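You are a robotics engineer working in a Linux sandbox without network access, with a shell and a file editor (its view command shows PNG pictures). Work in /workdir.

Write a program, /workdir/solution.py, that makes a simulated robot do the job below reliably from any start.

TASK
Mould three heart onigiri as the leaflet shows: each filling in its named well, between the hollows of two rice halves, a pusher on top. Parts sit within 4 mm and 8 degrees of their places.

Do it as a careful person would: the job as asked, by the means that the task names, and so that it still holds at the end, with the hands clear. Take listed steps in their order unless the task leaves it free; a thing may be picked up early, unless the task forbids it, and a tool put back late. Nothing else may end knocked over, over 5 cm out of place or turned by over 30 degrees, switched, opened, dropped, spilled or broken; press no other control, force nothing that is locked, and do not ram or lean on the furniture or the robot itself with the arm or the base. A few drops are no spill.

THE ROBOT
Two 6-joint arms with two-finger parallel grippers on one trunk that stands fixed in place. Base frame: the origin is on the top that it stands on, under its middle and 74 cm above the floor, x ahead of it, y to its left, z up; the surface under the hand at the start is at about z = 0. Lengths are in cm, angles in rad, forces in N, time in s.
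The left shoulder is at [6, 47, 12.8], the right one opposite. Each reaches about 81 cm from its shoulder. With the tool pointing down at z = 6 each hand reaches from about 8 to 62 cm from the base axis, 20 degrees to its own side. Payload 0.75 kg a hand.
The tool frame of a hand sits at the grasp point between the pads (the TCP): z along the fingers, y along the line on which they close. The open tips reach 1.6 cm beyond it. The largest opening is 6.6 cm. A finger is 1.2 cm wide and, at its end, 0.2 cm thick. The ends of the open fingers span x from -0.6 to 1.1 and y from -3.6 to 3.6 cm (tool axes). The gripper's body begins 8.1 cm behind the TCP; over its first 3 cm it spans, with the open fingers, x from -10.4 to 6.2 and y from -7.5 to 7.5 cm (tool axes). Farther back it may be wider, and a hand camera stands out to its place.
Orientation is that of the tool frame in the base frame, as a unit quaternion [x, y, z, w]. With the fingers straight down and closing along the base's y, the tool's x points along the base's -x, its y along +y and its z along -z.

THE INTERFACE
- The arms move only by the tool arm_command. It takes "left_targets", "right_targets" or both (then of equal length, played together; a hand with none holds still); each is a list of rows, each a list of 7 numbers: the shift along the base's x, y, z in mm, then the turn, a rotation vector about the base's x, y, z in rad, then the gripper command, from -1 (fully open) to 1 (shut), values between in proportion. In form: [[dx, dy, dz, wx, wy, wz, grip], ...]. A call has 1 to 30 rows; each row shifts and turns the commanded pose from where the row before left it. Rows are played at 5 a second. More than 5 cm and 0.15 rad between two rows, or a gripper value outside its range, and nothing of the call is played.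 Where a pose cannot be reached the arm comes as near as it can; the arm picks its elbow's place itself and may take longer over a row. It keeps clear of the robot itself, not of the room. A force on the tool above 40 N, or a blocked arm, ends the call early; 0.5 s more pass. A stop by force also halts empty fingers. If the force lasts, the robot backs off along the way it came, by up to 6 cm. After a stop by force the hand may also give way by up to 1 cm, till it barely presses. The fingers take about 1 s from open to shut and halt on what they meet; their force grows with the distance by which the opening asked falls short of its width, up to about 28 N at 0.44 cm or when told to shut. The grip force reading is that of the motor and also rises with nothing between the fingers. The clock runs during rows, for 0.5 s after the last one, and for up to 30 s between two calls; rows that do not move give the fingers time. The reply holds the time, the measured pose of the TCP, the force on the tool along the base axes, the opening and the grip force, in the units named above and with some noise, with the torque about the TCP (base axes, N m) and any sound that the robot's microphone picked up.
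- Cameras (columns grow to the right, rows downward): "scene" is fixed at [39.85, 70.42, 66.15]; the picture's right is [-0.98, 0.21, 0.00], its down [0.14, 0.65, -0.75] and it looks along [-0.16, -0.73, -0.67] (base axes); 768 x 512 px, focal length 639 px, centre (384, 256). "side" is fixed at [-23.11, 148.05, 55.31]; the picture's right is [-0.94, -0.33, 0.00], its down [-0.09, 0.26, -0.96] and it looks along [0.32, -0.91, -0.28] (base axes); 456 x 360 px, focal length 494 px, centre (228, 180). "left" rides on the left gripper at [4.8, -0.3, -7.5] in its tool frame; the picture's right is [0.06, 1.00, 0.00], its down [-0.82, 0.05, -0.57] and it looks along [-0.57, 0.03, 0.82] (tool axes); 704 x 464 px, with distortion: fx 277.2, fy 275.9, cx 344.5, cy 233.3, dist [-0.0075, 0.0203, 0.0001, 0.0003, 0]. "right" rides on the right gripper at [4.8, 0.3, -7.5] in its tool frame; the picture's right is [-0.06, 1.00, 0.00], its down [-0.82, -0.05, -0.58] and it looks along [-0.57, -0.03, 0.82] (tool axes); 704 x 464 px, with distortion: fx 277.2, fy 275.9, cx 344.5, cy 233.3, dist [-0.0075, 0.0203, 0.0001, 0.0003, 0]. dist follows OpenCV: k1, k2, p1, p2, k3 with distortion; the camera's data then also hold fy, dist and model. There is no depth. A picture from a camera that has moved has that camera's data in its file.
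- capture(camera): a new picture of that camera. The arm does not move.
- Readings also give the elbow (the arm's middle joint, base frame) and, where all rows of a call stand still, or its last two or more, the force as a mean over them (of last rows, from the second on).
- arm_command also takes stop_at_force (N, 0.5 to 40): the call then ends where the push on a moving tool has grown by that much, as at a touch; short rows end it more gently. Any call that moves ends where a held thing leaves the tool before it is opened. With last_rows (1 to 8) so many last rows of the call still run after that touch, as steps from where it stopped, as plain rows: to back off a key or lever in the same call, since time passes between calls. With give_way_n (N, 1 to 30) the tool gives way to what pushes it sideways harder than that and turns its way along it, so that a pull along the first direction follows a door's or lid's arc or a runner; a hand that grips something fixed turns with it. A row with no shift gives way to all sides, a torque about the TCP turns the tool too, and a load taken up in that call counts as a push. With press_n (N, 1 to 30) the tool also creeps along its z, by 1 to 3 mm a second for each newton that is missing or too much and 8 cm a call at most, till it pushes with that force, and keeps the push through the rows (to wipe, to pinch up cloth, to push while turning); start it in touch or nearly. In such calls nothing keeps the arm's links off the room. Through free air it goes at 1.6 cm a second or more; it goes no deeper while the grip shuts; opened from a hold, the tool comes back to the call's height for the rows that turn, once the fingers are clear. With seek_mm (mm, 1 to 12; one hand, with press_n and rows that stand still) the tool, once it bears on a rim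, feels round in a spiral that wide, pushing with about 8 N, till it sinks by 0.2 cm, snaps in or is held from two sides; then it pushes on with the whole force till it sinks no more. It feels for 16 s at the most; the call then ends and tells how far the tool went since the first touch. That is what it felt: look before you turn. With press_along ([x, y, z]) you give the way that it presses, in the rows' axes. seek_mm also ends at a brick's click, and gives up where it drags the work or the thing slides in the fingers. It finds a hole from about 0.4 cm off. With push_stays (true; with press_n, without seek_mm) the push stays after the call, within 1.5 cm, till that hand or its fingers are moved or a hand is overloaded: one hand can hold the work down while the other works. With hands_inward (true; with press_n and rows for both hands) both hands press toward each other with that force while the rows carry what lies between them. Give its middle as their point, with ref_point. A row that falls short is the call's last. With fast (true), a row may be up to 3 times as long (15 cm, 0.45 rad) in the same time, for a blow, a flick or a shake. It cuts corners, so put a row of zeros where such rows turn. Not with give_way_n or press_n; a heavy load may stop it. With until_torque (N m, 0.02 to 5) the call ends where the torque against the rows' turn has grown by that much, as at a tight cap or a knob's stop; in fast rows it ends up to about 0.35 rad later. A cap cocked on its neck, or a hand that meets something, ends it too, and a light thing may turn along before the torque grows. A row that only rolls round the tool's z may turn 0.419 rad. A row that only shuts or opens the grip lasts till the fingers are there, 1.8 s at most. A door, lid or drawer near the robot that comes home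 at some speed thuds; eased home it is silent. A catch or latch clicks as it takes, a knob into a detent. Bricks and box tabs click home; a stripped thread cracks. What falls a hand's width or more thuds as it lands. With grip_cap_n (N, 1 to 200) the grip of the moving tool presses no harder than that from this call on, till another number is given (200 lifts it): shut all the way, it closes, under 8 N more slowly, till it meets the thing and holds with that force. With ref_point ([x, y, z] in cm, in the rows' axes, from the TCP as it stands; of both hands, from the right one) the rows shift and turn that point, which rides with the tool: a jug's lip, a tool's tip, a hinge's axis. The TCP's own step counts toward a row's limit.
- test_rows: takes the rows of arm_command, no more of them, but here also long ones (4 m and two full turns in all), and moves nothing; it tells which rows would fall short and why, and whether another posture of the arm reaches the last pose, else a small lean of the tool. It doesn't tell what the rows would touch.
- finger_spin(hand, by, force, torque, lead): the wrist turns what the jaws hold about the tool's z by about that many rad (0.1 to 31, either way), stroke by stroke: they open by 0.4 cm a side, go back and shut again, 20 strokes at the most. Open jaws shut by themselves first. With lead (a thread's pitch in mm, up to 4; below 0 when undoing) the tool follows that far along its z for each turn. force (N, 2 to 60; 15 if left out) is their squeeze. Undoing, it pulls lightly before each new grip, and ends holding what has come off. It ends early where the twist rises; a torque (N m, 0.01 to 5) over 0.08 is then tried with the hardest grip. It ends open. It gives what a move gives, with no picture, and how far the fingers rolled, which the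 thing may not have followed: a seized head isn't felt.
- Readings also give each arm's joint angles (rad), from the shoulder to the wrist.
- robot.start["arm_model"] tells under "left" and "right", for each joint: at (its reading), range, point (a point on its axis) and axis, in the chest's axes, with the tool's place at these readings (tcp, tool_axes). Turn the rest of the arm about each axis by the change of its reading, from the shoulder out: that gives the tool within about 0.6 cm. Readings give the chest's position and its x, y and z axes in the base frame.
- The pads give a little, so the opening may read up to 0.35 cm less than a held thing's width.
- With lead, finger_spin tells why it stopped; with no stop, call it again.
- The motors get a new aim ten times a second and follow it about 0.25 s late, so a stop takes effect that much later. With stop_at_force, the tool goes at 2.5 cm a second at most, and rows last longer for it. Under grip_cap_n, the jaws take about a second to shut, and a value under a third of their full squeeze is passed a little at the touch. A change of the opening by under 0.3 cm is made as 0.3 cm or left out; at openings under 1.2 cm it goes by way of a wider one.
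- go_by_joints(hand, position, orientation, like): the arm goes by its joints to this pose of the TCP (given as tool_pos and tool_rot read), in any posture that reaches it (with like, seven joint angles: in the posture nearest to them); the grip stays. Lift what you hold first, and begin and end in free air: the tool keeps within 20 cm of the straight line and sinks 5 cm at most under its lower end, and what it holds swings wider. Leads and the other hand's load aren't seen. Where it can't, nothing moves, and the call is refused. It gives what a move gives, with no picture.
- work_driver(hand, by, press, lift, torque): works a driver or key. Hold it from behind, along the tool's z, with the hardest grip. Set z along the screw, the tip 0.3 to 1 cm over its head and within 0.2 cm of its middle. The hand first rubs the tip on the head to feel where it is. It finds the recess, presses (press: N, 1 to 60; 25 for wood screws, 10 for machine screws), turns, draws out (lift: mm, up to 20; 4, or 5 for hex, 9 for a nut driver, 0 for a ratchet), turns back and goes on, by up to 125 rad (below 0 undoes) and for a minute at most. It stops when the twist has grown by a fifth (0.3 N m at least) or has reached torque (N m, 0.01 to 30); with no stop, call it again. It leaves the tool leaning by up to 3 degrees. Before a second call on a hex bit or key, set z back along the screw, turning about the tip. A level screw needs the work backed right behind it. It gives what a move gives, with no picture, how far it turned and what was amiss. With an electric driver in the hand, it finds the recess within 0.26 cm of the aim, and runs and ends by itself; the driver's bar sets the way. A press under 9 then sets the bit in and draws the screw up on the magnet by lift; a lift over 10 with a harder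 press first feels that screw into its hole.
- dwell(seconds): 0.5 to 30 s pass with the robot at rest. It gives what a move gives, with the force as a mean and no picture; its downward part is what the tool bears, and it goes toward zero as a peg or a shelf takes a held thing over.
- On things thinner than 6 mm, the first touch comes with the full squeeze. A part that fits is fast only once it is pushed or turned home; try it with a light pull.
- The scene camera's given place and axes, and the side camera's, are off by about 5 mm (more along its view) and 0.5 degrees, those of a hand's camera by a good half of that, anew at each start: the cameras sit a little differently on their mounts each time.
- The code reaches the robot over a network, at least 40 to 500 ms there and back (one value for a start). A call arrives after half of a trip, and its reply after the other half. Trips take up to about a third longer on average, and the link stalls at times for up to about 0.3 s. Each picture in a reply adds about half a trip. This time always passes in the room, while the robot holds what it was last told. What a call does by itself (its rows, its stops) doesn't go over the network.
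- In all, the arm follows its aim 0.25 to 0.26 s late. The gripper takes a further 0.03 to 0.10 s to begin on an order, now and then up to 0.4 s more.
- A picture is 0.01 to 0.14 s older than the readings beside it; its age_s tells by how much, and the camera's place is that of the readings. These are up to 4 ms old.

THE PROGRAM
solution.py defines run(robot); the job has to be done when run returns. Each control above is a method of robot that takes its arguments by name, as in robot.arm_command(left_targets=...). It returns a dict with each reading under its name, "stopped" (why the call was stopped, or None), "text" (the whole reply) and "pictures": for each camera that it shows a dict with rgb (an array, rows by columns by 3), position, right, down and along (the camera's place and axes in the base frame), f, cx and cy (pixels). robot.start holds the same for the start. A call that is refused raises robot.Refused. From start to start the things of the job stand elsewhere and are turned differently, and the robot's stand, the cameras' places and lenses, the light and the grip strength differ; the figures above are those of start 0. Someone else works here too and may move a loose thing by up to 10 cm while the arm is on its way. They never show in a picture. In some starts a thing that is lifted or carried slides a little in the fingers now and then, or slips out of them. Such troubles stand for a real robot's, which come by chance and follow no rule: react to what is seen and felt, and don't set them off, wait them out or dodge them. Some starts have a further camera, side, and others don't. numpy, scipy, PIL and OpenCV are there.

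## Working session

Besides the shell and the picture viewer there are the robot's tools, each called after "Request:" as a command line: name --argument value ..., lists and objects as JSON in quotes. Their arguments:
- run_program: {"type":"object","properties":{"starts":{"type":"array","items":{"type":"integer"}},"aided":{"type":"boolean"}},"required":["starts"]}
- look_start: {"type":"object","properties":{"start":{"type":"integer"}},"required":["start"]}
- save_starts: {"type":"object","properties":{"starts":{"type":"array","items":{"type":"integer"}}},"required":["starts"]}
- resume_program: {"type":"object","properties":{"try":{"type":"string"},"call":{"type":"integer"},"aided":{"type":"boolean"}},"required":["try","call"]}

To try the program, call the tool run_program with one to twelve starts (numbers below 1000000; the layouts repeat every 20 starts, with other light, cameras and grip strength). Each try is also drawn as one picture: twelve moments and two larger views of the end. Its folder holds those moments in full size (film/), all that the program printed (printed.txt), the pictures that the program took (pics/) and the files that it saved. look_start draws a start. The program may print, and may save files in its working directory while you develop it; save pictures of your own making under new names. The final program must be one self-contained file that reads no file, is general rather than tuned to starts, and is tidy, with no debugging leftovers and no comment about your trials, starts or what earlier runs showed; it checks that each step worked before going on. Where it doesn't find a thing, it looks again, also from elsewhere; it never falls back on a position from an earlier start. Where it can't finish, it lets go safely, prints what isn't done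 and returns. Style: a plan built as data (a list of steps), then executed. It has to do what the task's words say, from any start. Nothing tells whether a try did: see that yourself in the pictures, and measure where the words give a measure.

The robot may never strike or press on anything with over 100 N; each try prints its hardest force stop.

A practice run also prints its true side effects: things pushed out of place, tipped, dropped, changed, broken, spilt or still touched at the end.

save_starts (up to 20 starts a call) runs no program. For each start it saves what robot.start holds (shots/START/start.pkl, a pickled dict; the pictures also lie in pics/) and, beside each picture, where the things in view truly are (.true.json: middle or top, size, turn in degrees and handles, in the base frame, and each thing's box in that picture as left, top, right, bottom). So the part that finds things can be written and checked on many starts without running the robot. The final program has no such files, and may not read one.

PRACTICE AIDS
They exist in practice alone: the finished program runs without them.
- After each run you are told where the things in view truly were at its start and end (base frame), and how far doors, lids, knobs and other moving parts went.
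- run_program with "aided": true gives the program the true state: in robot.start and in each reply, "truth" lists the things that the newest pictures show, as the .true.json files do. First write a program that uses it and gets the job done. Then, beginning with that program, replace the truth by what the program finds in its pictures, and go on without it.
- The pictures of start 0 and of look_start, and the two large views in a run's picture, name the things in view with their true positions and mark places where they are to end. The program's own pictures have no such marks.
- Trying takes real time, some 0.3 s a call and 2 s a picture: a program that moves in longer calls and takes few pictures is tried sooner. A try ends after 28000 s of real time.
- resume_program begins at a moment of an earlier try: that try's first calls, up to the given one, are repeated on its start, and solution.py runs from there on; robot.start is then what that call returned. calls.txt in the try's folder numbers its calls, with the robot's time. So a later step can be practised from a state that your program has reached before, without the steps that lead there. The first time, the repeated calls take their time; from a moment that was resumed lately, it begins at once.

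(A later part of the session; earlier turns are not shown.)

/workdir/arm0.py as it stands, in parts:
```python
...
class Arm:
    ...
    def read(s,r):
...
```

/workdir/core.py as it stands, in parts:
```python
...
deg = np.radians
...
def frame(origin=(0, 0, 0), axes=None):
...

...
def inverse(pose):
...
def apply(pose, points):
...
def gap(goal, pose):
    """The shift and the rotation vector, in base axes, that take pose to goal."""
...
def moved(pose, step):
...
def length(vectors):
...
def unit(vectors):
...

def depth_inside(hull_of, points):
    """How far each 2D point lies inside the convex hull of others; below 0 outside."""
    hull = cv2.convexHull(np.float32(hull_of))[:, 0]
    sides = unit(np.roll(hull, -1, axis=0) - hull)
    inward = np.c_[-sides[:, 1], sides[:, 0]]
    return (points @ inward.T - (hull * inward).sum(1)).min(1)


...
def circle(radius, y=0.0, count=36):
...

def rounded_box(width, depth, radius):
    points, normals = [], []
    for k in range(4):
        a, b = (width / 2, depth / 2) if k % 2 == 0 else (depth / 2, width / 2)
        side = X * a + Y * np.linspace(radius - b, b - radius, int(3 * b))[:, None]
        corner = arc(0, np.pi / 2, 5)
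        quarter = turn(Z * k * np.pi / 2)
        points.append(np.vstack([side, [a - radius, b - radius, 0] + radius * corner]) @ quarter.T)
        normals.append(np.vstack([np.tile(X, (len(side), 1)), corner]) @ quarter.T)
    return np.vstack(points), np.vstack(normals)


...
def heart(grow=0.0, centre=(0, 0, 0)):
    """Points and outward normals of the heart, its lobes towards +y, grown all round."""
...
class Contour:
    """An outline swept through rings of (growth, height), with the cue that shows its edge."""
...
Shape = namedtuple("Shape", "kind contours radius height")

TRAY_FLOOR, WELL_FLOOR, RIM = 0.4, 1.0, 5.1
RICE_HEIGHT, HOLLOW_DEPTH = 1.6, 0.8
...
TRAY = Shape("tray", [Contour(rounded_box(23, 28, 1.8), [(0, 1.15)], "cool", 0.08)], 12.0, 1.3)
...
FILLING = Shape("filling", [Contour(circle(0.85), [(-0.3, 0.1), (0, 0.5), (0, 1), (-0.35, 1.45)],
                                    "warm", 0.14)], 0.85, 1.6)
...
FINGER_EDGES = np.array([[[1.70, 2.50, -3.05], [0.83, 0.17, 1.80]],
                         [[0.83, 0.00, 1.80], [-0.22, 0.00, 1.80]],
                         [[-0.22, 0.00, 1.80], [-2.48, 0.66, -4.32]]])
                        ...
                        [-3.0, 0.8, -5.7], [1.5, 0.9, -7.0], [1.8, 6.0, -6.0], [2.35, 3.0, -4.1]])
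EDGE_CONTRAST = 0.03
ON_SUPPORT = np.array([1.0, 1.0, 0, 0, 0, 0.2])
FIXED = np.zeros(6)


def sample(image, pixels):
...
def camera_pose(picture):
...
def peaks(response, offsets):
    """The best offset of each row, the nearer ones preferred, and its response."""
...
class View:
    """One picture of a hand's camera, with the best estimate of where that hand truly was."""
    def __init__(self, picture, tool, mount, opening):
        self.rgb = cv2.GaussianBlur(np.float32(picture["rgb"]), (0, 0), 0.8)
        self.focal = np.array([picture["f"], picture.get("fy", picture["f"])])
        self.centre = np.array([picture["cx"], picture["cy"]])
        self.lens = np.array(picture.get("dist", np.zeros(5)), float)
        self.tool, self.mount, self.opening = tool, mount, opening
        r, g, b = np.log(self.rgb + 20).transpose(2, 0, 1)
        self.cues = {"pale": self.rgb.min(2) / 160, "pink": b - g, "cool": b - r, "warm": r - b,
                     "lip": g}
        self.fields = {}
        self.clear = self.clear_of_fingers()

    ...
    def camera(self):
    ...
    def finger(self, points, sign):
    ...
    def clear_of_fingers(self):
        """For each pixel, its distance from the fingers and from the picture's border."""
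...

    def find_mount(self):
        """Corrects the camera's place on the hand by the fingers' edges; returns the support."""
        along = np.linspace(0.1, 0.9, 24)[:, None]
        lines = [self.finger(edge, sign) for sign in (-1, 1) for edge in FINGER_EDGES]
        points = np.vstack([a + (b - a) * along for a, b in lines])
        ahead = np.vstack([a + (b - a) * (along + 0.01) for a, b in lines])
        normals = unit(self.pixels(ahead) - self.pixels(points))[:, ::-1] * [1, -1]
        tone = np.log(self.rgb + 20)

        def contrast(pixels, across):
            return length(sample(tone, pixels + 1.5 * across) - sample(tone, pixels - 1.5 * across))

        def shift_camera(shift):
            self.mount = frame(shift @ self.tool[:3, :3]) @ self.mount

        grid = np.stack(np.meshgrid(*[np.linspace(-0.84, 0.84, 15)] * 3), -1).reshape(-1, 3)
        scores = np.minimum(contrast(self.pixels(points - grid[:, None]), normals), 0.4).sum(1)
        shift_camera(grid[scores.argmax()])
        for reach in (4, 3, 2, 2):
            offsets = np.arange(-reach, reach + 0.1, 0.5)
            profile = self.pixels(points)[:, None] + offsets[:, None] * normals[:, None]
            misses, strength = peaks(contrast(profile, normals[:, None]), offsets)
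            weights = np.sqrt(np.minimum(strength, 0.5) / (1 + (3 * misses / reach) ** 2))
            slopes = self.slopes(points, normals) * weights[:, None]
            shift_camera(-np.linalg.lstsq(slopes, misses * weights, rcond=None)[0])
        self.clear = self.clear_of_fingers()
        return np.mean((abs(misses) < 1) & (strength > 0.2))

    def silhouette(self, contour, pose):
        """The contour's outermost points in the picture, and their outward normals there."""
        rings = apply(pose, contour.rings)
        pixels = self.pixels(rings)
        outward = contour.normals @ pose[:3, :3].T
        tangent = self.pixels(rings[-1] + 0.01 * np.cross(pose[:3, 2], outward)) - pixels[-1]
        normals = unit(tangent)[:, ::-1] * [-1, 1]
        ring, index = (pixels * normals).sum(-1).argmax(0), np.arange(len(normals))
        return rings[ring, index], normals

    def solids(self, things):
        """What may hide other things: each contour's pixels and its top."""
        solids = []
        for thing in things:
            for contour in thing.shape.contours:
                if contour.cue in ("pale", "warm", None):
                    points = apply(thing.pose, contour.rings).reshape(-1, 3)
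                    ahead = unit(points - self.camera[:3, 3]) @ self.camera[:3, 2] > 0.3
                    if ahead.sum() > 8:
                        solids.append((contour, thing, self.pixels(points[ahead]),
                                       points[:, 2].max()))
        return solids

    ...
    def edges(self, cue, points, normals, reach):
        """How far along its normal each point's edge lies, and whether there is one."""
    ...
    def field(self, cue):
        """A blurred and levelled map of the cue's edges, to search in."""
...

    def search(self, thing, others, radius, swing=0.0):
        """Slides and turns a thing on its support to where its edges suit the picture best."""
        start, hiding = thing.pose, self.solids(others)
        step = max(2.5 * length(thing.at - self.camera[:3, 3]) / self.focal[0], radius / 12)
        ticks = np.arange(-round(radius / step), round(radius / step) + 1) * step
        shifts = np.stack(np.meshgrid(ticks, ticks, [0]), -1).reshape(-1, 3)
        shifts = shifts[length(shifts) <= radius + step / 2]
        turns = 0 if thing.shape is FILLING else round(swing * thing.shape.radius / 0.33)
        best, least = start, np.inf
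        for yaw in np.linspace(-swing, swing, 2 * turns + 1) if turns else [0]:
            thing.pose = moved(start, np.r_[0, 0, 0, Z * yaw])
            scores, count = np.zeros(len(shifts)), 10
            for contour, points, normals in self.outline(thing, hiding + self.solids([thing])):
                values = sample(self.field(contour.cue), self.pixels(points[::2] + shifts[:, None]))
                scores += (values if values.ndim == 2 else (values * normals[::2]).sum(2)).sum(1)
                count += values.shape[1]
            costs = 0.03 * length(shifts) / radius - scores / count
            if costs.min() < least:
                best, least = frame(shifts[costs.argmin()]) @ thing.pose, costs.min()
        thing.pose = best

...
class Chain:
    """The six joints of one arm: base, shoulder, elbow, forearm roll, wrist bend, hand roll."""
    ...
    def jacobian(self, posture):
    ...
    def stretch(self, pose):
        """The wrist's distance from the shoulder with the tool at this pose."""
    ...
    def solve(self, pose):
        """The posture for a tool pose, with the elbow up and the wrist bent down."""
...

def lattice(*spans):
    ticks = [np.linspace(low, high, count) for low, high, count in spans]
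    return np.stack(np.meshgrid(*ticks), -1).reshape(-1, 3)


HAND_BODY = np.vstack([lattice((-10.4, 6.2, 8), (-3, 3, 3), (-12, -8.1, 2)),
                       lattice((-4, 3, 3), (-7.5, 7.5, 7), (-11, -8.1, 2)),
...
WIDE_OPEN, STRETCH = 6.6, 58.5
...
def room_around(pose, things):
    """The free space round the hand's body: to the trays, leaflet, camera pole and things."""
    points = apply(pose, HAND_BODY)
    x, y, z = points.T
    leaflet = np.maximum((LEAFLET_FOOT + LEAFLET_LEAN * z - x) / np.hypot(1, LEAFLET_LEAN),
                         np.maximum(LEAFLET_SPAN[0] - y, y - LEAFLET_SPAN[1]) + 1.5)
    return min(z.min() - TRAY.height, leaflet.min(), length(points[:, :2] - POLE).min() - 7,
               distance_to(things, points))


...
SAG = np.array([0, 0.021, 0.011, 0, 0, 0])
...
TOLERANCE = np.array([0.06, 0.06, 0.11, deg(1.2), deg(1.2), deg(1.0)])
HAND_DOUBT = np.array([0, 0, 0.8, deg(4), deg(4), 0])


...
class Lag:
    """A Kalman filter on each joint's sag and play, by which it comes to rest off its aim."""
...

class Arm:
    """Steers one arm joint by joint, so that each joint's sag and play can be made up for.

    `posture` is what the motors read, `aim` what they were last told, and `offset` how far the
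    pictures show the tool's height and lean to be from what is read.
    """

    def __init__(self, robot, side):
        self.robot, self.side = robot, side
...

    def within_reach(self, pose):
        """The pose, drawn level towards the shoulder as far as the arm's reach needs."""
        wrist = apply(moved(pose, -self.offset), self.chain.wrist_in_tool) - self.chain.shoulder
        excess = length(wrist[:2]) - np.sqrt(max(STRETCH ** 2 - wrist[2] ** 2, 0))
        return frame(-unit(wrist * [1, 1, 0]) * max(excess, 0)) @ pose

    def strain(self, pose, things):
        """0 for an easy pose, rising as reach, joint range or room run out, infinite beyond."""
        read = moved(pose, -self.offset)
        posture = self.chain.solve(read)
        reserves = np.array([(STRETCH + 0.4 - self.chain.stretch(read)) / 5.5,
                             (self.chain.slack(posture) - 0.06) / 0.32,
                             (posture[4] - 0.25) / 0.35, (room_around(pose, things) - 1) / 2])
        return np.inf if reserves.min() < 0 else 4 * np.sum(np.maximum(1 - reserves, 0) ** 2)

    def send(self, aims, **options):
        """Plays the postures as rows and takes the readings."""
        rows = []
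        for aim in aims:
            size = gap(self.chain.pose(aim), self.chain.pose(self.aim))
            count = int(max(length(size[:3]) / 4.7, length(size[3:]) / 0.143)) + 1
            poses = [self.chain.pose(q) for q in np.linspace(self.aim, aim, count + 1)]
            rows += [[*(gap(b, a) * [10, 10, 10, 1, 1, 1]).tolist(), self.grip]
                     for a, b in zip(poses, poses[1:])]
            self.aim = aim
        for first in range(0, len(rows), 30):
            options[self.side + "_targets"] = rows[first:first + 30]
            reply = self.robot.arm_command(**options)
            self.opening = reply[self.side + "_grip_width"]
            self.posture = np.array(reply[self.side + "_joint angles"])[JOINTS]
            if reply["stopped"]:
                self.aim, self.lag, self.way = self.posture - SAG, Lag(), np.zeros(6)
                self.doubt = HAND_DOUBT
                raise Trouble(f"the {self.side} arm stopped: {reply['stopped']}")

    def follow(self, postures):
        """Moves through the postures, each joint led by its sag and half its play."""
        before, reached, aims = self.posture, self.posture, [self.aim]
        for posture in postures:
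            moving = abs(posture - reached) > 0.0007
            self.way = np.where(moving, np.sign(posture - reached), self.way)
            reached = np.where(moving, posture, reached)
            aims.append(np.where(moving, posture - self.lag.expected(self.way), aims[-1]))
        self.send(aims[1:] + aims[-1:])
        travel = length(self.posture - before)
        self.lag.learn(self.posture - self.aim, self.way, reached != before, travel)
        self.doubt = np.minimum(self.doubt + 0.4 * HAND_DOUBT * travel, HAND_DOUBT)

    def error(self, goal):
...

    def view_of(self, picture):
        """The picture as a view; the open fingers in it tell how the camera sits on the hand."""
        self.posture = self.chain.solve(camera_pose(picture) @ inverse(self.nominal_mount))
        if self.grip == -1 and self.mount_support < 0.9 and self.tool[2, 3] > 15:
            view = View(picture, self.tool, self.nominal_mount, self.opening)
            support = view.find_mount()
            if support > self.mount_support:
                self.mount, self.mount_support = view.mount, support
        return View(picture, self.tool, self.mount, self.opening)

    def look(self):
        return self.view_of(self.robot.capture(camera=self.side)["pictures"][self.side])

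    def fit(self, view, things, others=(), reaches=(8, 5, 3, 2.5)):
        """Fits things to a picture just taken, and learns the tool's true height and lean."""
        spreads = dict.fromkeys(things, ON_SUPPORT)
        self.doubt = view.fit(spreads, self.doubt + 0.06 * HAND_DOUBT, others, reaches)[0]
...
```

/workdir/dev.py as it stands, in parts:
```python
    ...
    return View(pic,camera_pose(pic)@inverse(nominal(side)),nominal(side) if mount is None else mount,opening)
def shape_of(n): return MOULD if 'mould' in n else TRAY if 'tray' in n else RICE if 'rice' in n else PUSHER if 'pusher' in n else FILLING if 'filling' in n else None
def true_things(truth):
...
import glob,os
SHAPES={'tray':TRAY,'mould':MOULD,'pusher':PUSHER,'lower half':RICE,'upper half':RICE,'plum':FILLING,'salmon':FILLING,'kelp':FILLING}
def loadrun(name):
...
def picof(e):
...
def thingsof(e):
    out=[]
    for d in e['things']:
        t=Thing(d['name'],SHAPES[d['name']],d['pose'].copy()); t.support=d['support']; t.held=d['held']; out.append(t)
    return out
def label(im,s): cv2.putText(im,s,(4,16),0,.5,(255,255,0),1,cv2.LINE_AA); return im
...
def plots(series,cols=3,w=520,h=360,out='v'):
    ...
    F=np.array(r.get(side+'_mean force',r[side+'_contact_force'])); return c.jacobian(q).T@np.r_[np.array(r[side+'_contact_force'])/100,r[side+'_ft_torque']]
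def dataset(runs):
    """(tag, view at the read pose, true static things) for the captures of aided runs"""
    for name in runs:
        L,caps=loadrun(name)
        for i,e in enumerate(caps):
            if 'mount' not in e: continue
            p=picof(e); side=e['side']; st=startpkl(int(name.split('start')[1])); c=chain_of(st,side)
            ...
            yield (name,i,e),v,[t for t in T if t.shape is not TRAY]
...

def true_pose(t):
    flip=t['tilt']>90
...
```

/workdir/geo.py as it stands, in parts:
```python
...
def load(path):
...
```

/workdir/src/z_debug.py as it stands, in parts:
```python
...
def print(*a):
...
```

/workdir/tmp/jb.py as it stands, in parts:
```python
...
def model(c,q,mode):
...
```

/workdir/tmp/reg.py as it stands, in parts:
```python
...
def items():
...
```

View /workdir/tmp/v.png

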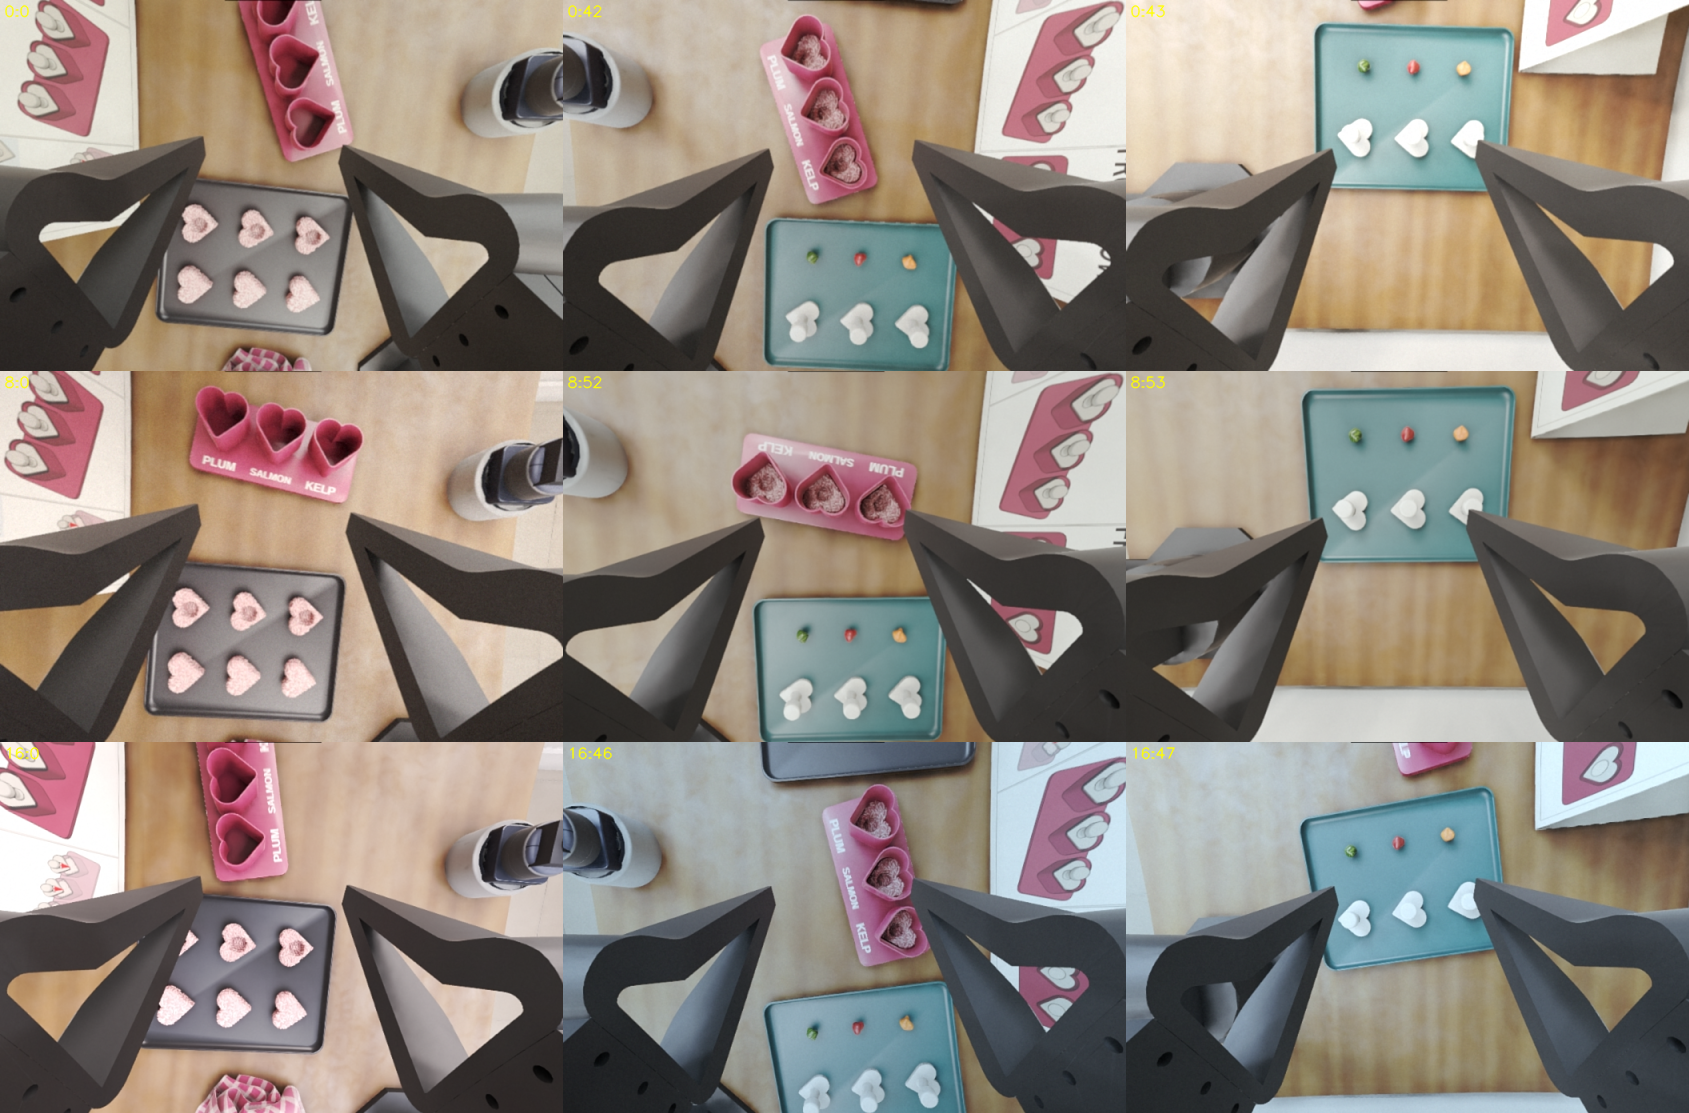

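```bash
cd /workdir; mkdir -p old6; cp -r src core.py dev.py old6/; python3 - <<'E'
import re
b=open('src/b_shapes.py').read()
b=b.replace('''def rounded_box(''','''def lump(radius, *waves):
    """A roundish outline whose radius swings 1, 2, 3 ... times a round, by (cosine, sine)."""
    def at(angles):
        radii = radius + sum(a * np.cos(k * angles) + b * np.sin(k * angles)
                             for k, (a, b) in enumerate(waves, start=1))
        return np.c_[radii * np.cos(angles), radii * np.sin(angles), 0 * angles]

    angles = np.linspace(0, 2 * np.pi, 48, endpoint=False)
    return at(angles), unit(np.cross(at(angles + 0.01) - at(angles - 0.01), Z))


def rounded_box(''')
i=b.index('TRAY_FLOOR, WELL_FLOOR')
b=b[:i]+'''TRAY_FLOOR, TRAY_RIM, WELL_FLOOR, RIM = 0.4, 1.3, 1.0, 5.1
RICE_HEIGHT, HOLLOW_DEPTH = 1.6, 0.8
LIP, MOUTH = 0.43, 0.3
WELLS = {name: np.array([7.39 * k, 0.745, 0])
         for k, name in enumerate(("plum", "salmon", "kelp"), start=-1)}
LUMPS = {"plum": lump(0.85), "salmon": lump(0.85), "kelp": lump(0.85)}
LUMP_RINGS = [(-0.3, 0.1), (0, 0.5), (0, 1), (-0.35, 1.45)]

MOULD = Shape("mould",
              [Contour(rounded_box(23.16, 10.35, 1.4), [(0, 0), (0, WELL_FLOOR)], "pink")]
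              + [Contour(heart(LIP, at), [(0, RIM)], "lip") for at in WELLS.values()]
              + [Contour(heart(LIP, at), [(0.1, WELL_FLOOR), (0.05, RIM)]) for at in WELLS.values()],
              8.0, RIM)
RICE = Shape("rice", [Contour(heart(), [(0, 0.2), (0, 1.33)], "pale", 0.05)], 2.4, RICE_HEIGHT)
PUSHER = Shape("pusher", [Contour(heart(0.01), [(0, 0.05), (0, 0.46)], "pale"),
                          Contour(circle(1.17, 0.04), [(0, 2.45), (0, 3.42)], "pale"),
                          Contour(circle(0.75), [(0, 0.4), (0, 2.4)])], 2.4, 3.6)
FILLINGS = {name: Shape("filling", [Contour(outline, LUMP_RINGS, name, 0.14)], 0.85, 1.6)
            for name, outline in LUMPS.items()}


class Thing:
    """Something on the table; the origin of its pose lies under its middle.

    `shown` is the share of its outline that was in view when it was last looked for, and
    `support` the share of that at which the picture had an edge.
    """

    def __init__(self, name, shape, pose):
        self.name, self.shape, self.pose = name, shape, pose
        self.shown, self.support = 0.0, 0.0

    def __str__(self):
        return self.name

    @property
    def at(self):
        return self.pose[:3, 3]

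    def shift(self, step):
        self.pose = moved(self.pose, step)
'''
open('src/b_shapes.py','w').write(b)

c=open('src/c_vision.py').read()
c=c.replace('''ON_SUPPORT = np.array([1.0, 1.0, 0, 0, 0, 0.2])
FIXED = np.zeros(6)
''','''HUES = {"plum": 0, "salmon": 42, "kelp": 95, "bland": 150, "pink": 270}
''')
c=c.replace('''        r, g, b = np.log(self.rgb + 20).transpose(2, 0, 1)
        self.cues = {"pale": self.rgb.min(2) / 160, "pink": b - g, "cool": b - r, "warm": r - b,
                     "lip": g}
''','''        self.tone = np.log(self.rgb + 20)
        self.cues = {name: self.tone @ np.float32(1.15 * np.cos(deg(hue - np.array([0, 120, 240]))))
                     for name, hue in HUES.items()}
        self.cues.update(pale=self.rgb.min(2) / 160, lip=self.tone[..., 1].copy())
''')
i=c.index('    def find_mount'); j=c.index('    def silhouette')
c=c[:i]+'''    def contrast(self, pixels, normals):
        """The step in colour across each pixel, whichever way it goes."""
        return length(sample(self.tone, pixels + 1.5 * normals)
                      - sample(self.tone, pixels - 1.5 * normals))

    def sharpness(self, points, normals, shifts):
        """For each shift of an outline, how well it then lies on edges."""
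        return np.minimum(self.contrast(self.pixels(points + shifts[:, None]), normals), 0.4).mean(1)

    def find_mount(self):
        """Corrects the camera's place on the hand by the fingers' edges; returns the support."""
        along = np.linspace(0.1, 0.9, 24)[:, None]
        lines = [self.finger(edge, sign) for sign in (-1, 1) for edge in FINGER_EDGES]
        points = np.vstack([a + (b - a) * along for a, b in lines])
        ahead = np.vstack([a + (b - a) * (along + 0.01) for a, b in lines])
        normals = unit(self.pixels(ahead) - self.pixels(points))[:, ::-1] * [1, -1]

        def follow_fingers(shift):
            self.mount = frame(-shift @ self.tool[:3, :3]) @ self.mount

        shifts = lattice(*[(-0.84, 0.84, 15)] * 3)
        follow_fingers(shifts[self.sharpness(points, normals, shifts).argmax()])
        for reach in (4, 3, 2, 2):
            offsets = np.arange(-reach, reach + 0.1, 0.5)
            profile = self.pixels(points)[:, None] + offsets[:, None] * normals[:, None]
            misses, strength = peaks(self.contrast(profile, normals[:, None]), offsets)
            weights = np.sqrt(np.minimum(strength, 0.5) / (1 + (3 * misses / reach) ** 2))
            slopes = self.slopes(points, normals) * weights[:, None]
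            follow_fingers(np.linalg.lstsq(slopes, misses * weights, rcond=None)[0])
        self.clear = self.clear_of_fingers()
        return np.mean((abs(misses) < 1) & (strength > 0.2))

'''+c[j:]
c=c.replace('''if contour.cue in ("pale", "warm", None):''','''if contour.cue not in ("pink", "lip"):''')
i=c.index('    def search(')
c=c[:i]+'''    def search(self, thing, others, radius, swing):
        """Slides and turns a thing on its support to where its edges suit the picture best."""
        start, hiding = thing.pose, self.solids(others)
        step = max(2.5 * length(thing.at - self.camera[:3, 3]) / self.focal[0], radius / 12)
        count, turns = round(radius / step), round(swing * max(thing.shape.radius, 2) / 0.33)
        shifts = lattice(*[(-count * step, count * step, 2 * count + 1)] * 2, (0, 0, 1))
        shifts = shifts[length(shifts) <= radius + step / 2]
        best, least = start, np.inf
        for yaw in np.linspace(-swing, swing, 2 * turns + 1) if turns else [0]:
            thing.pose = moved(start, np.r_[0, 0, 0, Z * yaw])
            scores, count = np.zeros(len(shifts)), 10
            for contour, points, normals in self.outline(thing, hiding + self.solids([thing])):
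                values = sample(self.field(contour.cue), self.pixels(points[::2] + shifts[:, None]))
                scores += (values if values.ndim == 2 else (values * normals[::2]).sum(2)).sum(1)
                count += values.shape[1]
            costs = 0.03 * length(shifts) / radius - scores / count
            if costs.min() < least:
                best, least = frame(shifts[costs.argmin()]) @ thing.pose, costs.min()
        thing.pose = best

    def measure(self, things, others, reach):
        """How far the edges lie off the outlines, and how that changes with hand and things."""
        solids, width = self.solids(things + others), 6 + 6 * len(things)
        rows, misses, shares = [np.zeros((0, width))], [[]], [np.zeros((0, len(things)))]
        for k, thing in enumerate(things):
            outline = self.outline(thing, solids)
            share = np.eye(len(things))[k] / max(sum(len(points) for _, points, _ in outline), 12)
            for contour, points, normals in outline:
                slopes = self.slopes(points, normals)
                noise = np.hypot(1, contour.roughness * length(slopes).mean())
                miss, found = self.edges(contour.cue, points, normals, max(reach, 2.5 * noise))
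                points, slopes = points[found], slopes[found] / noise
                row = np.zeros((len(points), width))
                row[:, :6] = -np.c_[slopes, np.cross(points - self.tool[:3, 3], slopes)]
                row[:, 6 * k + 6:6 * k + 12] = np.c_[slopes, np.cross(points - thing.at, slopes)]
                rows.append(row)
                misses.append(miss[found] / noise)
                shares.append(np.tile(share, (len(points), 1)))
        return np.vstack(rows), np.concatenate(misses), np.vstack(shares)

    def fit(self, things, expected, covariance, others):
        """Fits the hand and the things to the edges, given where they are expected and how surely.

        Returns what the picture adds to that prior, as the two terms of a Kalman update.
        """
        priors = [self.tool] + expected
        for reach in (8, 6, 4, 3, 2.5):
            rows, misses, shares = self.measure(things, others, reach)
            poses = [self.tool] + [thing.pose for thing in things]
            step = np.concatenate([gap(pose, prior) for pose, prior in zip(poses, priors)])
            misses = misses + rows @ step
            for scale in (reach, reach / 2, reach / 3, reach / 3):
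                weighted = rows.T / (1 + ((misses - rows @ step) / scale) ** 2) / 2
                gain = np.linalg.solve(np.eye(len(step)) + weighted @ rows @ covariance, weighted)
                step = covariance @ gain @ misses
            self.tool, *poses = map(moved, priors, step.reshape(-1, 6))
            for thing, pose, support in zip(things, poses, (abs(misses - rows @ step) < 1.8) @ shares):
                thing.pose, thing.support = pose, support
        return gain @ misses, gain @ rows

    def spots(self, shape, others):
        """Places on the table where something of that shape's colour and size stands out."""
        x, y, _ = self.camera[:3, 3]
        plane = lattice((*WORK_SPAN, 161), (y - 30, y + 30, 241), (1.5, 1.5, 1)).reshape(241, 161, 3)
        free = self.clear.copy()
        for _, _, pixels, _ in self.solids(others):
            cv2.fillConvexPoly(free, cv2.convexHull(np.int32(pixels)), 0)
        pixels = self.pixels(plane)
        seen = np.float32(sample(free, pixels) > 2)
        values = sample(self.cues[shape.contours[0].cue], pixels) * seen
        size = min(shape.radius, 5) / 0.25
        inner, outer = (cv2.GaussianBlur(values, (0, 0), k * size)
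                        / (cv2.GaussianBlur(seen, (0, 0), k * size) + 1e-4) for k in (0.55, 1.6))
        contrast = (inner - outer) * seen
        highest = cv2.dilate(contrast, np.ones((int(2 * size) + 1,) * 2))
        chosen = (contrast == highest) & (contrast > 0.06)
        return plane[chosen][np.argsort(-contrast[chosen])][:12]

    def mean(self, cue, thing, points):
        """The cue's mean over points given in the thing's frame."""
        return sample(self.cues[cue], self.pixels(apply(thing.pose, points))).mean()

    def trace(self, thing):
        """The very outline that this picture shows of a thing, as points and picture normals."""
        points, normals = [np.zeros((0, 3))], [np.zeros((0, 2))]
        for contour, near, outward in self.outline(thing, self.solids([thing]), margin=6):
            slopes = self.slopes(near, outward)
            reach = 3 + 2 * contour.roughness * length(slopes).mean()
            miss, found = self.edges(contour.cue, near, outward, reach)
            points.append((near + slopes * (miss / length(slopes) ** 2)[:, None])[found])
            normals.append(outward[found])
        return np.vstack(points), np.vstack(normals)

    def through(self, opening):
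        """The same picture, with all but what shows through an opening masked."""
        view, inside = copy(self), np.zeros(self.clear.shape, np.uint8)
        cv2.fillPoly(inside, [np.int32(self.pixels(opening))], 1)
        view.clear = np.minimum(self.clear, cv2.distanceTransform(inside, cv2.DIST_L2, 3))
        view.fields = {}
        return view
'''
c=c.replace('EDGE_CONTRAST = 0.03\n','EDGE_CONTRAST = 0.03\nWORK_SPAN = (9, 49)\n')
open('src/c_vision.py','w').write(c)

e=open('src/e_hand.py').read()
lat=e[e.index('def lattice'):e.index('HAND_BODY')]
e=e.replace(lat,'').replace('TRAY.height','TRAY_RIM')
open('src/e_hand.py','w').write(e)
a=open('src/a_geometry.py').read()
a=a.replace('def depth_inside',lat+'def depth_inside')
open('src/a_geometry.py','w').write(a)

f=open('src/f_arm.py').read()
f=f.replace('HAND_DOUBT = np.array([0, 0, 0.8, deg(4), deg(4), 0])\n','''JOINT_ERRORS = deg([0.7, 0.7, 0.5, 2.2, 2.0, 3.0])
BASE_ERRORS = np.r_[0.5, 0.3, 0.2, deg([0.5, 0.4, 0.2])]
HAND_ERRORS = np.r_[0.1, 0.1, 0.2, deg([0.3, 0.3, 0.3])]
PASSING_ERRORS = np.r_[0.06, 0.06, 0.05, deg([0.25, 0.25, 0.2])]
''')
i=f.index('class Arm:'); j=f.index('    def within_reach')
f=f[:i]+'''class Error:
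    """Six numbers by which an arm differs from its model."""

    def __init__(self, belief, spread):
        self.value = np.zeros(6)
        belief.loosen(self, spread)

    def shift(self, step):
        self.value = self.value + step


class Arm:
    """Steers one arm joint by joint, so that each joint's sag and play can be made up for.

    `posture` is what the motors read and `aim` what they were last told. The tool truly lies
    elsewhere, by errors in the joints, the base and the hand, and one that passes with the
    posture; the pictures tell them.
    """

    def __init__(self, robot, side, belief):
        self.robot, self.side, self.belief = robot, side, belief
        start = robot.start
        axes = Rotation.from_matrix(np.array(start["chest axes"]).T).as_matrix()
        self.chain = Chain(start["arm_model"][side], frame(start["chest position"], axes))
        self.posture, self.aim = self.chain.home, self.chain.home - SAG
        self.lag, self.way, self.last_seen = Lag(), np.zeros(6), self.posture
        self.joints, self.base, self.hand, self.passing = (
            Error(belief, spread)
            for spread in (JOINT_ERRORS, BASE_ERRORS, HAND_ERRORS, PASSING_ERRORS))
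        self.nominal_mount = inverse(self.chain.tool) @ camera_pose(start["pictures"][side])
        self.mount, self.mount_support = self.nominal_mount, 0.0
        self.grip, self.opening = -1.0, start[side + "_grip_width"]
        self.outward = np.sign(self.chain.shoulder[1])

    def ends(self):
        """What the errors add before and after the chain of joints."""
        foot = frame(self.chain.points[0])
        return (moved(foot, self.base.value) @ inverse(foot),
                moved(frame(), self.hand.value + self.passing.value))

    @property
    def tool(self):
        base, hand = self.ends()
        return base @ self.chain.pose(self.posture + self.joints.value) @ hand

    def error_slopes(self):
        """How the tool moves with each of the errors."""
        tool, base = self.tool, np.eye(6)
        base[:3, 3:] = np.cross(np.eye(3), tool[:3, 3] - self.chain.points[0]).T
        hand = np.kron(np.eye(2), tool[:3, :3])
        return {self.joints: self.chain.jacobian(self.posture + self.joints.value),
                self.base: base, self.hand: hand, self.passing: hand}

    def chain_end(self, pose):
        base, hand = self.ends()
        return inverse(base) @ pose @ inverse(hand)

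    def posture_for(self, pose):
        return self.chain.solve(self.chain_end(pose)) - self.joints.value

'''+f[j:]
f=f.replace('apply(moved(pose, -self.offset), self.chain.wrist_in_tool)','apply(self.chain_end(pose), self.chain.wrist_in_tool)')
f=f.replace('''        read = moved(pose, -self.offset)
        posture = self.chain.solve(read)
        reserves = np.array([(STRETCH + 0.4 - self.chain.stretch(read)) / 5.5,''','''        posture = self.posture_for(pose)
        reserves = np.array([(STRETCH + 0.4 - self.chain.stretch(self.chain_end(pose))) / 5.5,''')
f=f.replace('''self.posture - SAG, Lag(), np.zeros(6)
                self.doubt = HAND_DOUBT
''','''self.posture, Lag(), np.zeros(6)
''')
f=f.replace('        self.doubt = np.minimum(self.doubt + 0.4 * HAND_DOUBT * travel, HAND_DOUBT)\n','')
i=f.index('    def view_of')
f=f[:i]+'''    def view_of(self, picture):
        """The picture as a view; the open fingers in it tell how the camera sits on the hand."""
        self.posture = self.chain.solve(camera_pose(picture) @ inverse(self.nominal_mount))
        kept = np.exp(-0.05 - 2 * length(self.posture - self.last_seen))
        self.belief.loosen(self.passing, PASSING_ERRORS * np.sqrt(1 - kept ** 2), kept)
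        self.passing.value, self.last_seen = kept * self.passing.value, self.posture
        if self.grip == -1 and self.mount_support < 0.9 and self.tool[2, 3] > 15:
            view = View(picture, self.tool, self.nominal_mount, self.opening)
            support = view.find_mount()
            if support > self.mount_support + 0.05:
                self.mount, self.mount_support = view.mount, support
        return View(picture, self.tool, self.mount, self.opening)

    def look(self):
        return self.view_of(self.robot.capture(camera=self.side)["pictures"][self.side])
'''
open('src/f_arm.py','w').write(f)
E
cat > src/g_belief.py <<'E'


# ---------------------------------------------------------------- what is known, and how surely

MISFIT = np.r_[0.03, 0.03, 0.03, deg([0.2, 0.2, 0.3])]
SEEN = 0.5


class Belief:
    """One Kalman filter on the arms' errors and the things' poses, six numbers for each."""

    def __init__(self):
        self.entries, self.covariance = [], np.zeros((0, 0))

    def rows(self, entry):
        first = 6 * self.entries.index(entry)
        return slice(first, first + 6)

    def loosen(self, entry, spread, kept=1.0):
        """Makes an entry less sure by that spread, and keeps that share of its former doubt."""
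        if entry not in self.entries:
            self.entries.append(entry)
            self.covariance = np.pad(self.covariance, (0, 6))
        rows = self.rows(entry)
        self.covariance[rows] *= kept
        self.covariance[:, rows] *= kept
        self.covariance[rows, rows] += np.diag(spread) ** 2

    def forget(self, entry):
        keep = np.delete(np.arange(len(self.covariance)), self.rows(entry))
        self.covariance = self.covariance[np.ix_(keep, keep)]
        self.entries.remove(entry)

    def slopes(self, arm, things):
        """How the poses of the tool and of the things follow from the entries."""
        slopes = np.zeros((1 + len(things), 6, len(self.covariance)))
        for error, block in arm.error_slopes().items():
            slopes[0, :, self.rows(error)] = block
        for k, thing in enumerate(things, start=1):
            slopes[k, :, self.rows(thing)] = np.eye(6)
        return slopes

    def doubt(self, arm, thing):
        """The spread of a thing's place and of its turn, as seen from the hand."""
        hand, own = self.slopes(arm, [thing])
        relative = own - hand
        relative[:3] -= np.cross(hand[3:].T, thing.at - arm.tool[:3, 3]).T
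        spread = np.sqrt(np.diag(relative @ self.covariance @ relative.T))
        return length(spread[:3]), spread[5]

    def learn(self, arm, view, things, others, search=True):
        """Learns from the things that a picture shows as expected, and returns them."""
        starts = {thing: copy(thing) for thing in things}
        for thing, start in starts.items():
            place, yaw = self.doubt(arm, thing)
            if search and place > 0.01 * length(thing.at - view.camera[:3, 3]):
                view.search(start, [other for other in things + others if other is not thing],
                            2.5 * place, 2.5 * yaw)
        while things:
            view.tool, fitted = arm.tool, [copy(starts[thing]) for thing in things]
            slopes = np.vstack(self.slopes(arm, things))
            shared = self.covariance @ slopes.T
            misfit = np.diag(np.r_[np.zeros(6), np.tile(MISFIT, len(things))]) ** 2
            pull, stiffness = view.fit(fitted, [thing.pose for thing in things],
                                       slopes @ shared + misfit, others)
            for thing, result in zip(things, fitted):
                thing.support = result.support
            worst = min(things, key=lambda thing: thing.support)
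            if worst.support >= SEEN:
                for entry, step in zip(self.entries, (shared @ pull).reshape(-1, 6)):
                    entry.shift(step)
                self.covariance -= shared @ stiffness @ shared.T
                self.covariance = (self.covariance + self.covariance.T) / 2
                break
            things = [thing for thing in things if thing is not worst]
        view.tool = arm.tool
        return things
E
python3 - <<'E'
d=open('/workdir/dev.py').read()
d=d.replace("def shape_of(n): return MOULD if 'mould' in n else TRAY if 'tray' in n else RICE if 'rice' in n else PUSHER if 'pusher' in n else FILLING if 'filling' in n else None","def shape_of(n): return MOULD if 'mould' in n else None if 'tray' in n else RICE if 'rice' in n else PUSHER if 'pusher' in n else FILLINGS[n.split()[0]] if 'filling' in n else None")
d=d.replace("SHAPES={'tray':TRAY,'mould':MOULD,'pusher':PUSHER,'lower half':RICE,'upper half':RICE,'plum':FILLING,'salmon':FILLING,'kelp':FILLING}","SHAPES={'mould':MOULD,'pusher':PUSHER,'lower half':RICE,'upper half':RICE,**FILLINGS}")
d=d.replace("    for d in e['things']:\n        t=Thing","    for d in e['things']:\n        if d['name']=='tray': continue\n        t=Thing")
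i=d.index('def dataset'); j=d.index('def true_pose'); d=d[:i]+d[j:]
d+='''
class Replay:
    """stands in for the robot: gives the logged pictures of a run"""
    def __init__(s,name):
        s.L,s.caps=loadrun(name); s.start=dict(s.L[0]['start']); s.start['pictures']={}
        for c,p in s.L[0]['pics'].items():
            s.start['pictures'][c]=dict(p,rgb=cv2.imread(f'/workdir/runs/{name}/pics/000_{c}.png')[...,::-1].copy())
    def view(s,arm,e):
        arm.opening=e['opening']; arm.grip=-1 if e['opening']>6.5 else 0
        return arm.view_of(picof(e))
'''
open('/workdir/dev.py','w').write(d)
E
mv src/h_job.py old6/h_job_old.py; ./build.sh; python3 -c "import dev"; ls runs/006_start0/pics | head -5
```

```text
000_left.json
000_left.png
000_right.json
000_right.png
000_scene.json
```

```bash
cd /workdir; cat > tmp/fcal.py <<'E'
from dev import *
data=[]
for s in (0,1,2,4,8,16):
    R=Replay(f'006_start{s}'); B=Belief(); arm=Arm(R,'right',B); arm.view_of(R.start['pictures']['right'])
    caps=[(i,e) for i,e in enumerate(R.caps) if e['side']=='right']
    T0=true_things([t for t in caps[0][1]['r']['truth'] if 'foot_top_z' in t]); known=[t for t in T0 if t.shape in (MOULD,PUSHER) ]
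    for t in known: B.loosen(t,np.array([.01,.01,0,0,0,.003]))
    keep=[]
    for i,e in caps:
        H=[d for d in e['things'] if d['held']]
        if H or e['opening']<3: continue
        T=true_things([t for t in e['r']['truth'] if 'foot_top_z' in t]); v=R.view(arm,e)
        K=[k for k in known if any(t.shape is k.shape and length(t.at-k.at)<.15 for t in T)]
        oth=[t for t in T if not any(length(t.at-k.at)<.15 for k in K)]
        for k in K: v.outline(k,v.solids(K+oth))
        K=[k for k in K if k.shown>.25]
        got=B.learn(arm,v,K,oth)
        F=[t for t in T if t.shape.kind=='filling' and t.at[2]<.5]
        if F and 'station' not in e['where']: keep.append((i,e,F,len(got)))
    arm.passing.value*=0
    print(s,np.degrees(arm.joints.value),arm.base.value,arm.hand.value,len(keep))
    for i,e,F,n in keep:
        v=R.view(arm,e); T=true_things([t for t in e['r']['truth'] if 'foot_top_z' in t])
        K=[k for k in known if any(t.shape is k.shape and length(t.at-k.at)<.15 for t in T)]
        for k in K: v.outline(k,v.solids(T0))
        got=B.learn(arm,v,[k for k in K if k.shown>.25],F)
        for t in F:
            if length(t.at-v.camera[:3,3])<19: data.append((s,i,t.name.split()[0],t.pose,picof(e),v.tool,v.mount,v.opening,len(got),B.doubt(arm,known[0])[0]))
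pickle.dump(data,open('tmp/fcal.pkl','wb')); print(len(data))
E
time python3 tmp/fcal.py
cat > tmp/fcal2.py <<'E'
from dev import *
data=pickle.load(open('tmp/fcal.pkl','rb')); ser=[]
for name in FILLINGS:
    sets={}
    for s,i,n,pose,pic,tool,mount,op,ng,_ in data:
        if n!=name: continue
        v=View(pic,tool,mount,op); t=Thing(n,FILLINGS[n],pose)
        if length(t.at-v.camera[:3,3])>13: continue
        for c,P,N in v.outline(t,[]):
            sl=v.slopes(P,N); m,f=v.edges(c.cue,P,N,10); loc=apply(inverse(pose),P)
            a=sets.setdefault(s,[[],[]]); a[0]+=list(np.degrees(np.arctan2(loc[f,1],loc[f,0]))); a[1]+=list(np.clip((m/length(sl))[f],-.4,.4))
    ser.append((name,[tuple(map(np.array,a)) for a in sets.values()]))
plots(ser,3)
E
python3 tmp/fcal2.py
```

```text
0 [-0.04 -0.15  0.4   0.36  1.01 -5.1 ] [ 0.58 -0.13  0.04 -0.   -0.   -0.  ] [-0.    0.03 -0.06 -0.    0.   -0.  ] 13
1 [-0.87  0.07 -0.19  2.94  1.15  1.06] [ 0.36 -0.19  0.11  0.01  0.01 -0.  ] [ 0.06 -0.01 -0.18 -0.   -0.    0.  ] 11
2 [ 0.73 -0.94 -0.16  2.84  3.21  5.62] [-0.73  0.04  0.12  0.   -0.01  0.  ] [ 0.02 -0.03 -0.09 -0.   -0.    0.  ] 14
4 [-0.1  -0.53  0.5   0.46  0.16  0.97] [ 0.29 -0.02  0.04  0.    0.   -0.  ] [ 0.01 -0.01 -0.05 -0.    0.    0.  ] 7
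8 [ 0.93 -0.06  0.35 -3.1  -0.12 -2.05] [ 0.2   0.24  0.15 -0.01 -0.    0.  ] [ 0.02  0.03 -0.06 -0.   -0.   -0.  ] 11
16 [ 0.07 -0.07 -0.24 -0.43  0.92  0.67] [ 0.16  0.1  -0.07  0.    0.    0.  ] [-0.   -0.03 -0.14 -0.    0.    0.  ] 23
89
real	0m33.181s
user	0m34.859s
sys	0m0.706s
```

View /workdir/tmp/v.png

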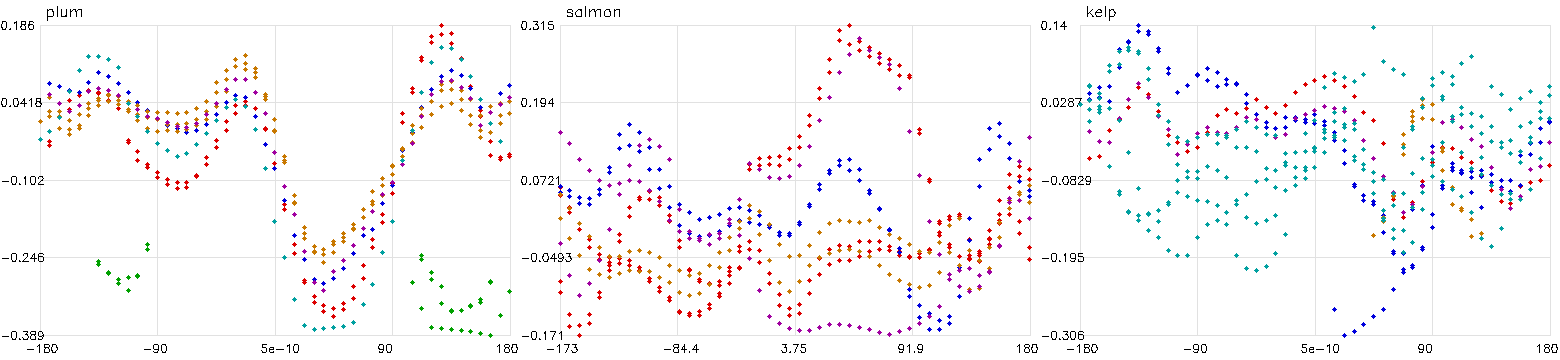

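```bash
cd /workdir; sed -i "s/        K=\[k for k in K if k.shown>.25\]/        K=[k for k in K if k.shown>.25]\n        if i==caps[0][0]: B.learn(arm,v,[k for k in K if k.shape is MOULD],oth)/" tmp/fcal.py; python3 tmp/fcal.py
cat > tmp/fcal2.py <<'E'
from dev import *
from scipy.optimize import least_squares
data=pickle.load(open('tmp/fcal.pkl','rb')); ser=[]
def mk(p,name):
    rings=[(p[11],0.15),(p[12],0.5),(0,0.9),(p[13],1.25),(p[14],1.5)]
    return Contour(lump(p[0],*p[1:11].reshape(-1,2)),rings,name,.1)
for name in FILLINGS:
    V=[(s,View(pic,tool,mount,op),pose) for s,i,n,pose,pic,tool,mount,op,ng,_ in data if n==name]
    V=[x for x in V if length(x[2][:3,3]-x[1].camera[:3,3])<17.5]
    p=np.r_[.85,np.zeros(10),-.25,0,-.12,-.4]; p0=p.copy()
    for it,reach in enumerate((9,6,4)):
        obs=[]
        for s,v,pose in V:
            c=mk(p,name); P,N=v.silhouette(c,pose); ok=sample(v.clear,v.pixels(P))>5
            m,f=v.edges(name,P,N,reach); obs.append((v.pixels(P)+m[:,None]*N,ok&f,length(v.slopes(P,N))))
        def res(p,split=False):
            c=mk(p,name); out=[]
            for (s,v,pose),(U,ok,k) in zip(V,obs):
                P,N=v.silhouette(c,pose); out.append((((U-v.pixels(P))*N).sum(1)/k)[ok])
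            return out if split else np.r_[np.concatenate(out),(p-p0)[11:]*1.0]
        p=least_squares(res,p,loss='cauchy',f_scale=.05,diff_step=None,max_nfev=8).x
    r=res(p,True); print(name,len(V),'rms %.3f'%np.sqrt(np.mean(np.concatenate(r)**2)),p.round(2).tolist())
    sets={}
    for (s,v,pose),(U,ok,k),x in zip(V,obs,r):
        a=sets.setdefault(s,[[],[]]); a[0]+=list(np.arange(48)[ok]*7.5); a[1]+=list(np.clip(x,-.3,.3))
    ser.append((name,[tuple(map(np.array,a)) for a in sets.values()]))
plots(ser,3)
E
time python3 tmp/fcal2.py
```

```text
0 [-0.04 -0.14  0.4   0.36  1.   -5.1 ] [ 0.58 -0.13  0.05 -0.   -0.   -0.  ] [-0.    0.03 -0.06 -0.    0.   -0.  ] 13
1 [-0.87  0.06 -0.18  2.95  1.15  1.07] [ 0.36 -0.19  0.1   0.01  0.01 -0.  ] [ 0.05 -0.02 -0.18 -0.   -0.    0.  ] 11
2 [ 0.25 -0.02 -0.24 -0.91  2.01 -2.17] [0.57 0.08 0.07 0.   0.   0.  ] [-0.   -0.   -0.04 -0.01 -0.   -0.  ] 14
4 [-0.08 -0.54  0.49  0.48  0.16  0.96] [ 0.3  -0.04  0.03  0.    0.   -0.  ] [ 0.01 -0.01 -0.05 -0.    0.    0.  ] 7
8 [ 0.93 -0.07  0.36 -3.11 -0.13 -2.04] [ 0.2   0.24  0.14 -0.01 -0.    0.  ] [ 0.02  0.03 -0.07 -0.   -0.   -0.  ] 11
16 [ 0.07 -0.07 -0.24 -0.43  0.93  0.68] [ 0.15  0.1  -0.09  0.    0.    0.  ] [-0.   -0.03 -0.15 -0.    0.    0.  ] 23
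88
plum 18 rms 0.065 [0.81, -0.08, -0.06, 0.01, -0.09, 0.06, -0.04, -0.0, -0.02, 0.01, -0.02, -0.25, 0.04, -0.13, -0.4]
salmon 29 rms 0.082 [0.86, 0.04, 0.06, -0.02, 0.04, -0.03, 0.0, 0.02, -0.04, -0.02, 0.0, -0.19, -0.1, -0.04, -0.4]
kelp 37 rms 0.064 [0.83, -0.01, -0.05, 0.0, 0.01, 0.02, -0.02, 0.01, 0.03, -0.0, 0.02, -0.31, -0.09, -0.23, -0.41]
real	0m11.839s
user	0m14.403s
sys	0m1.700s
```

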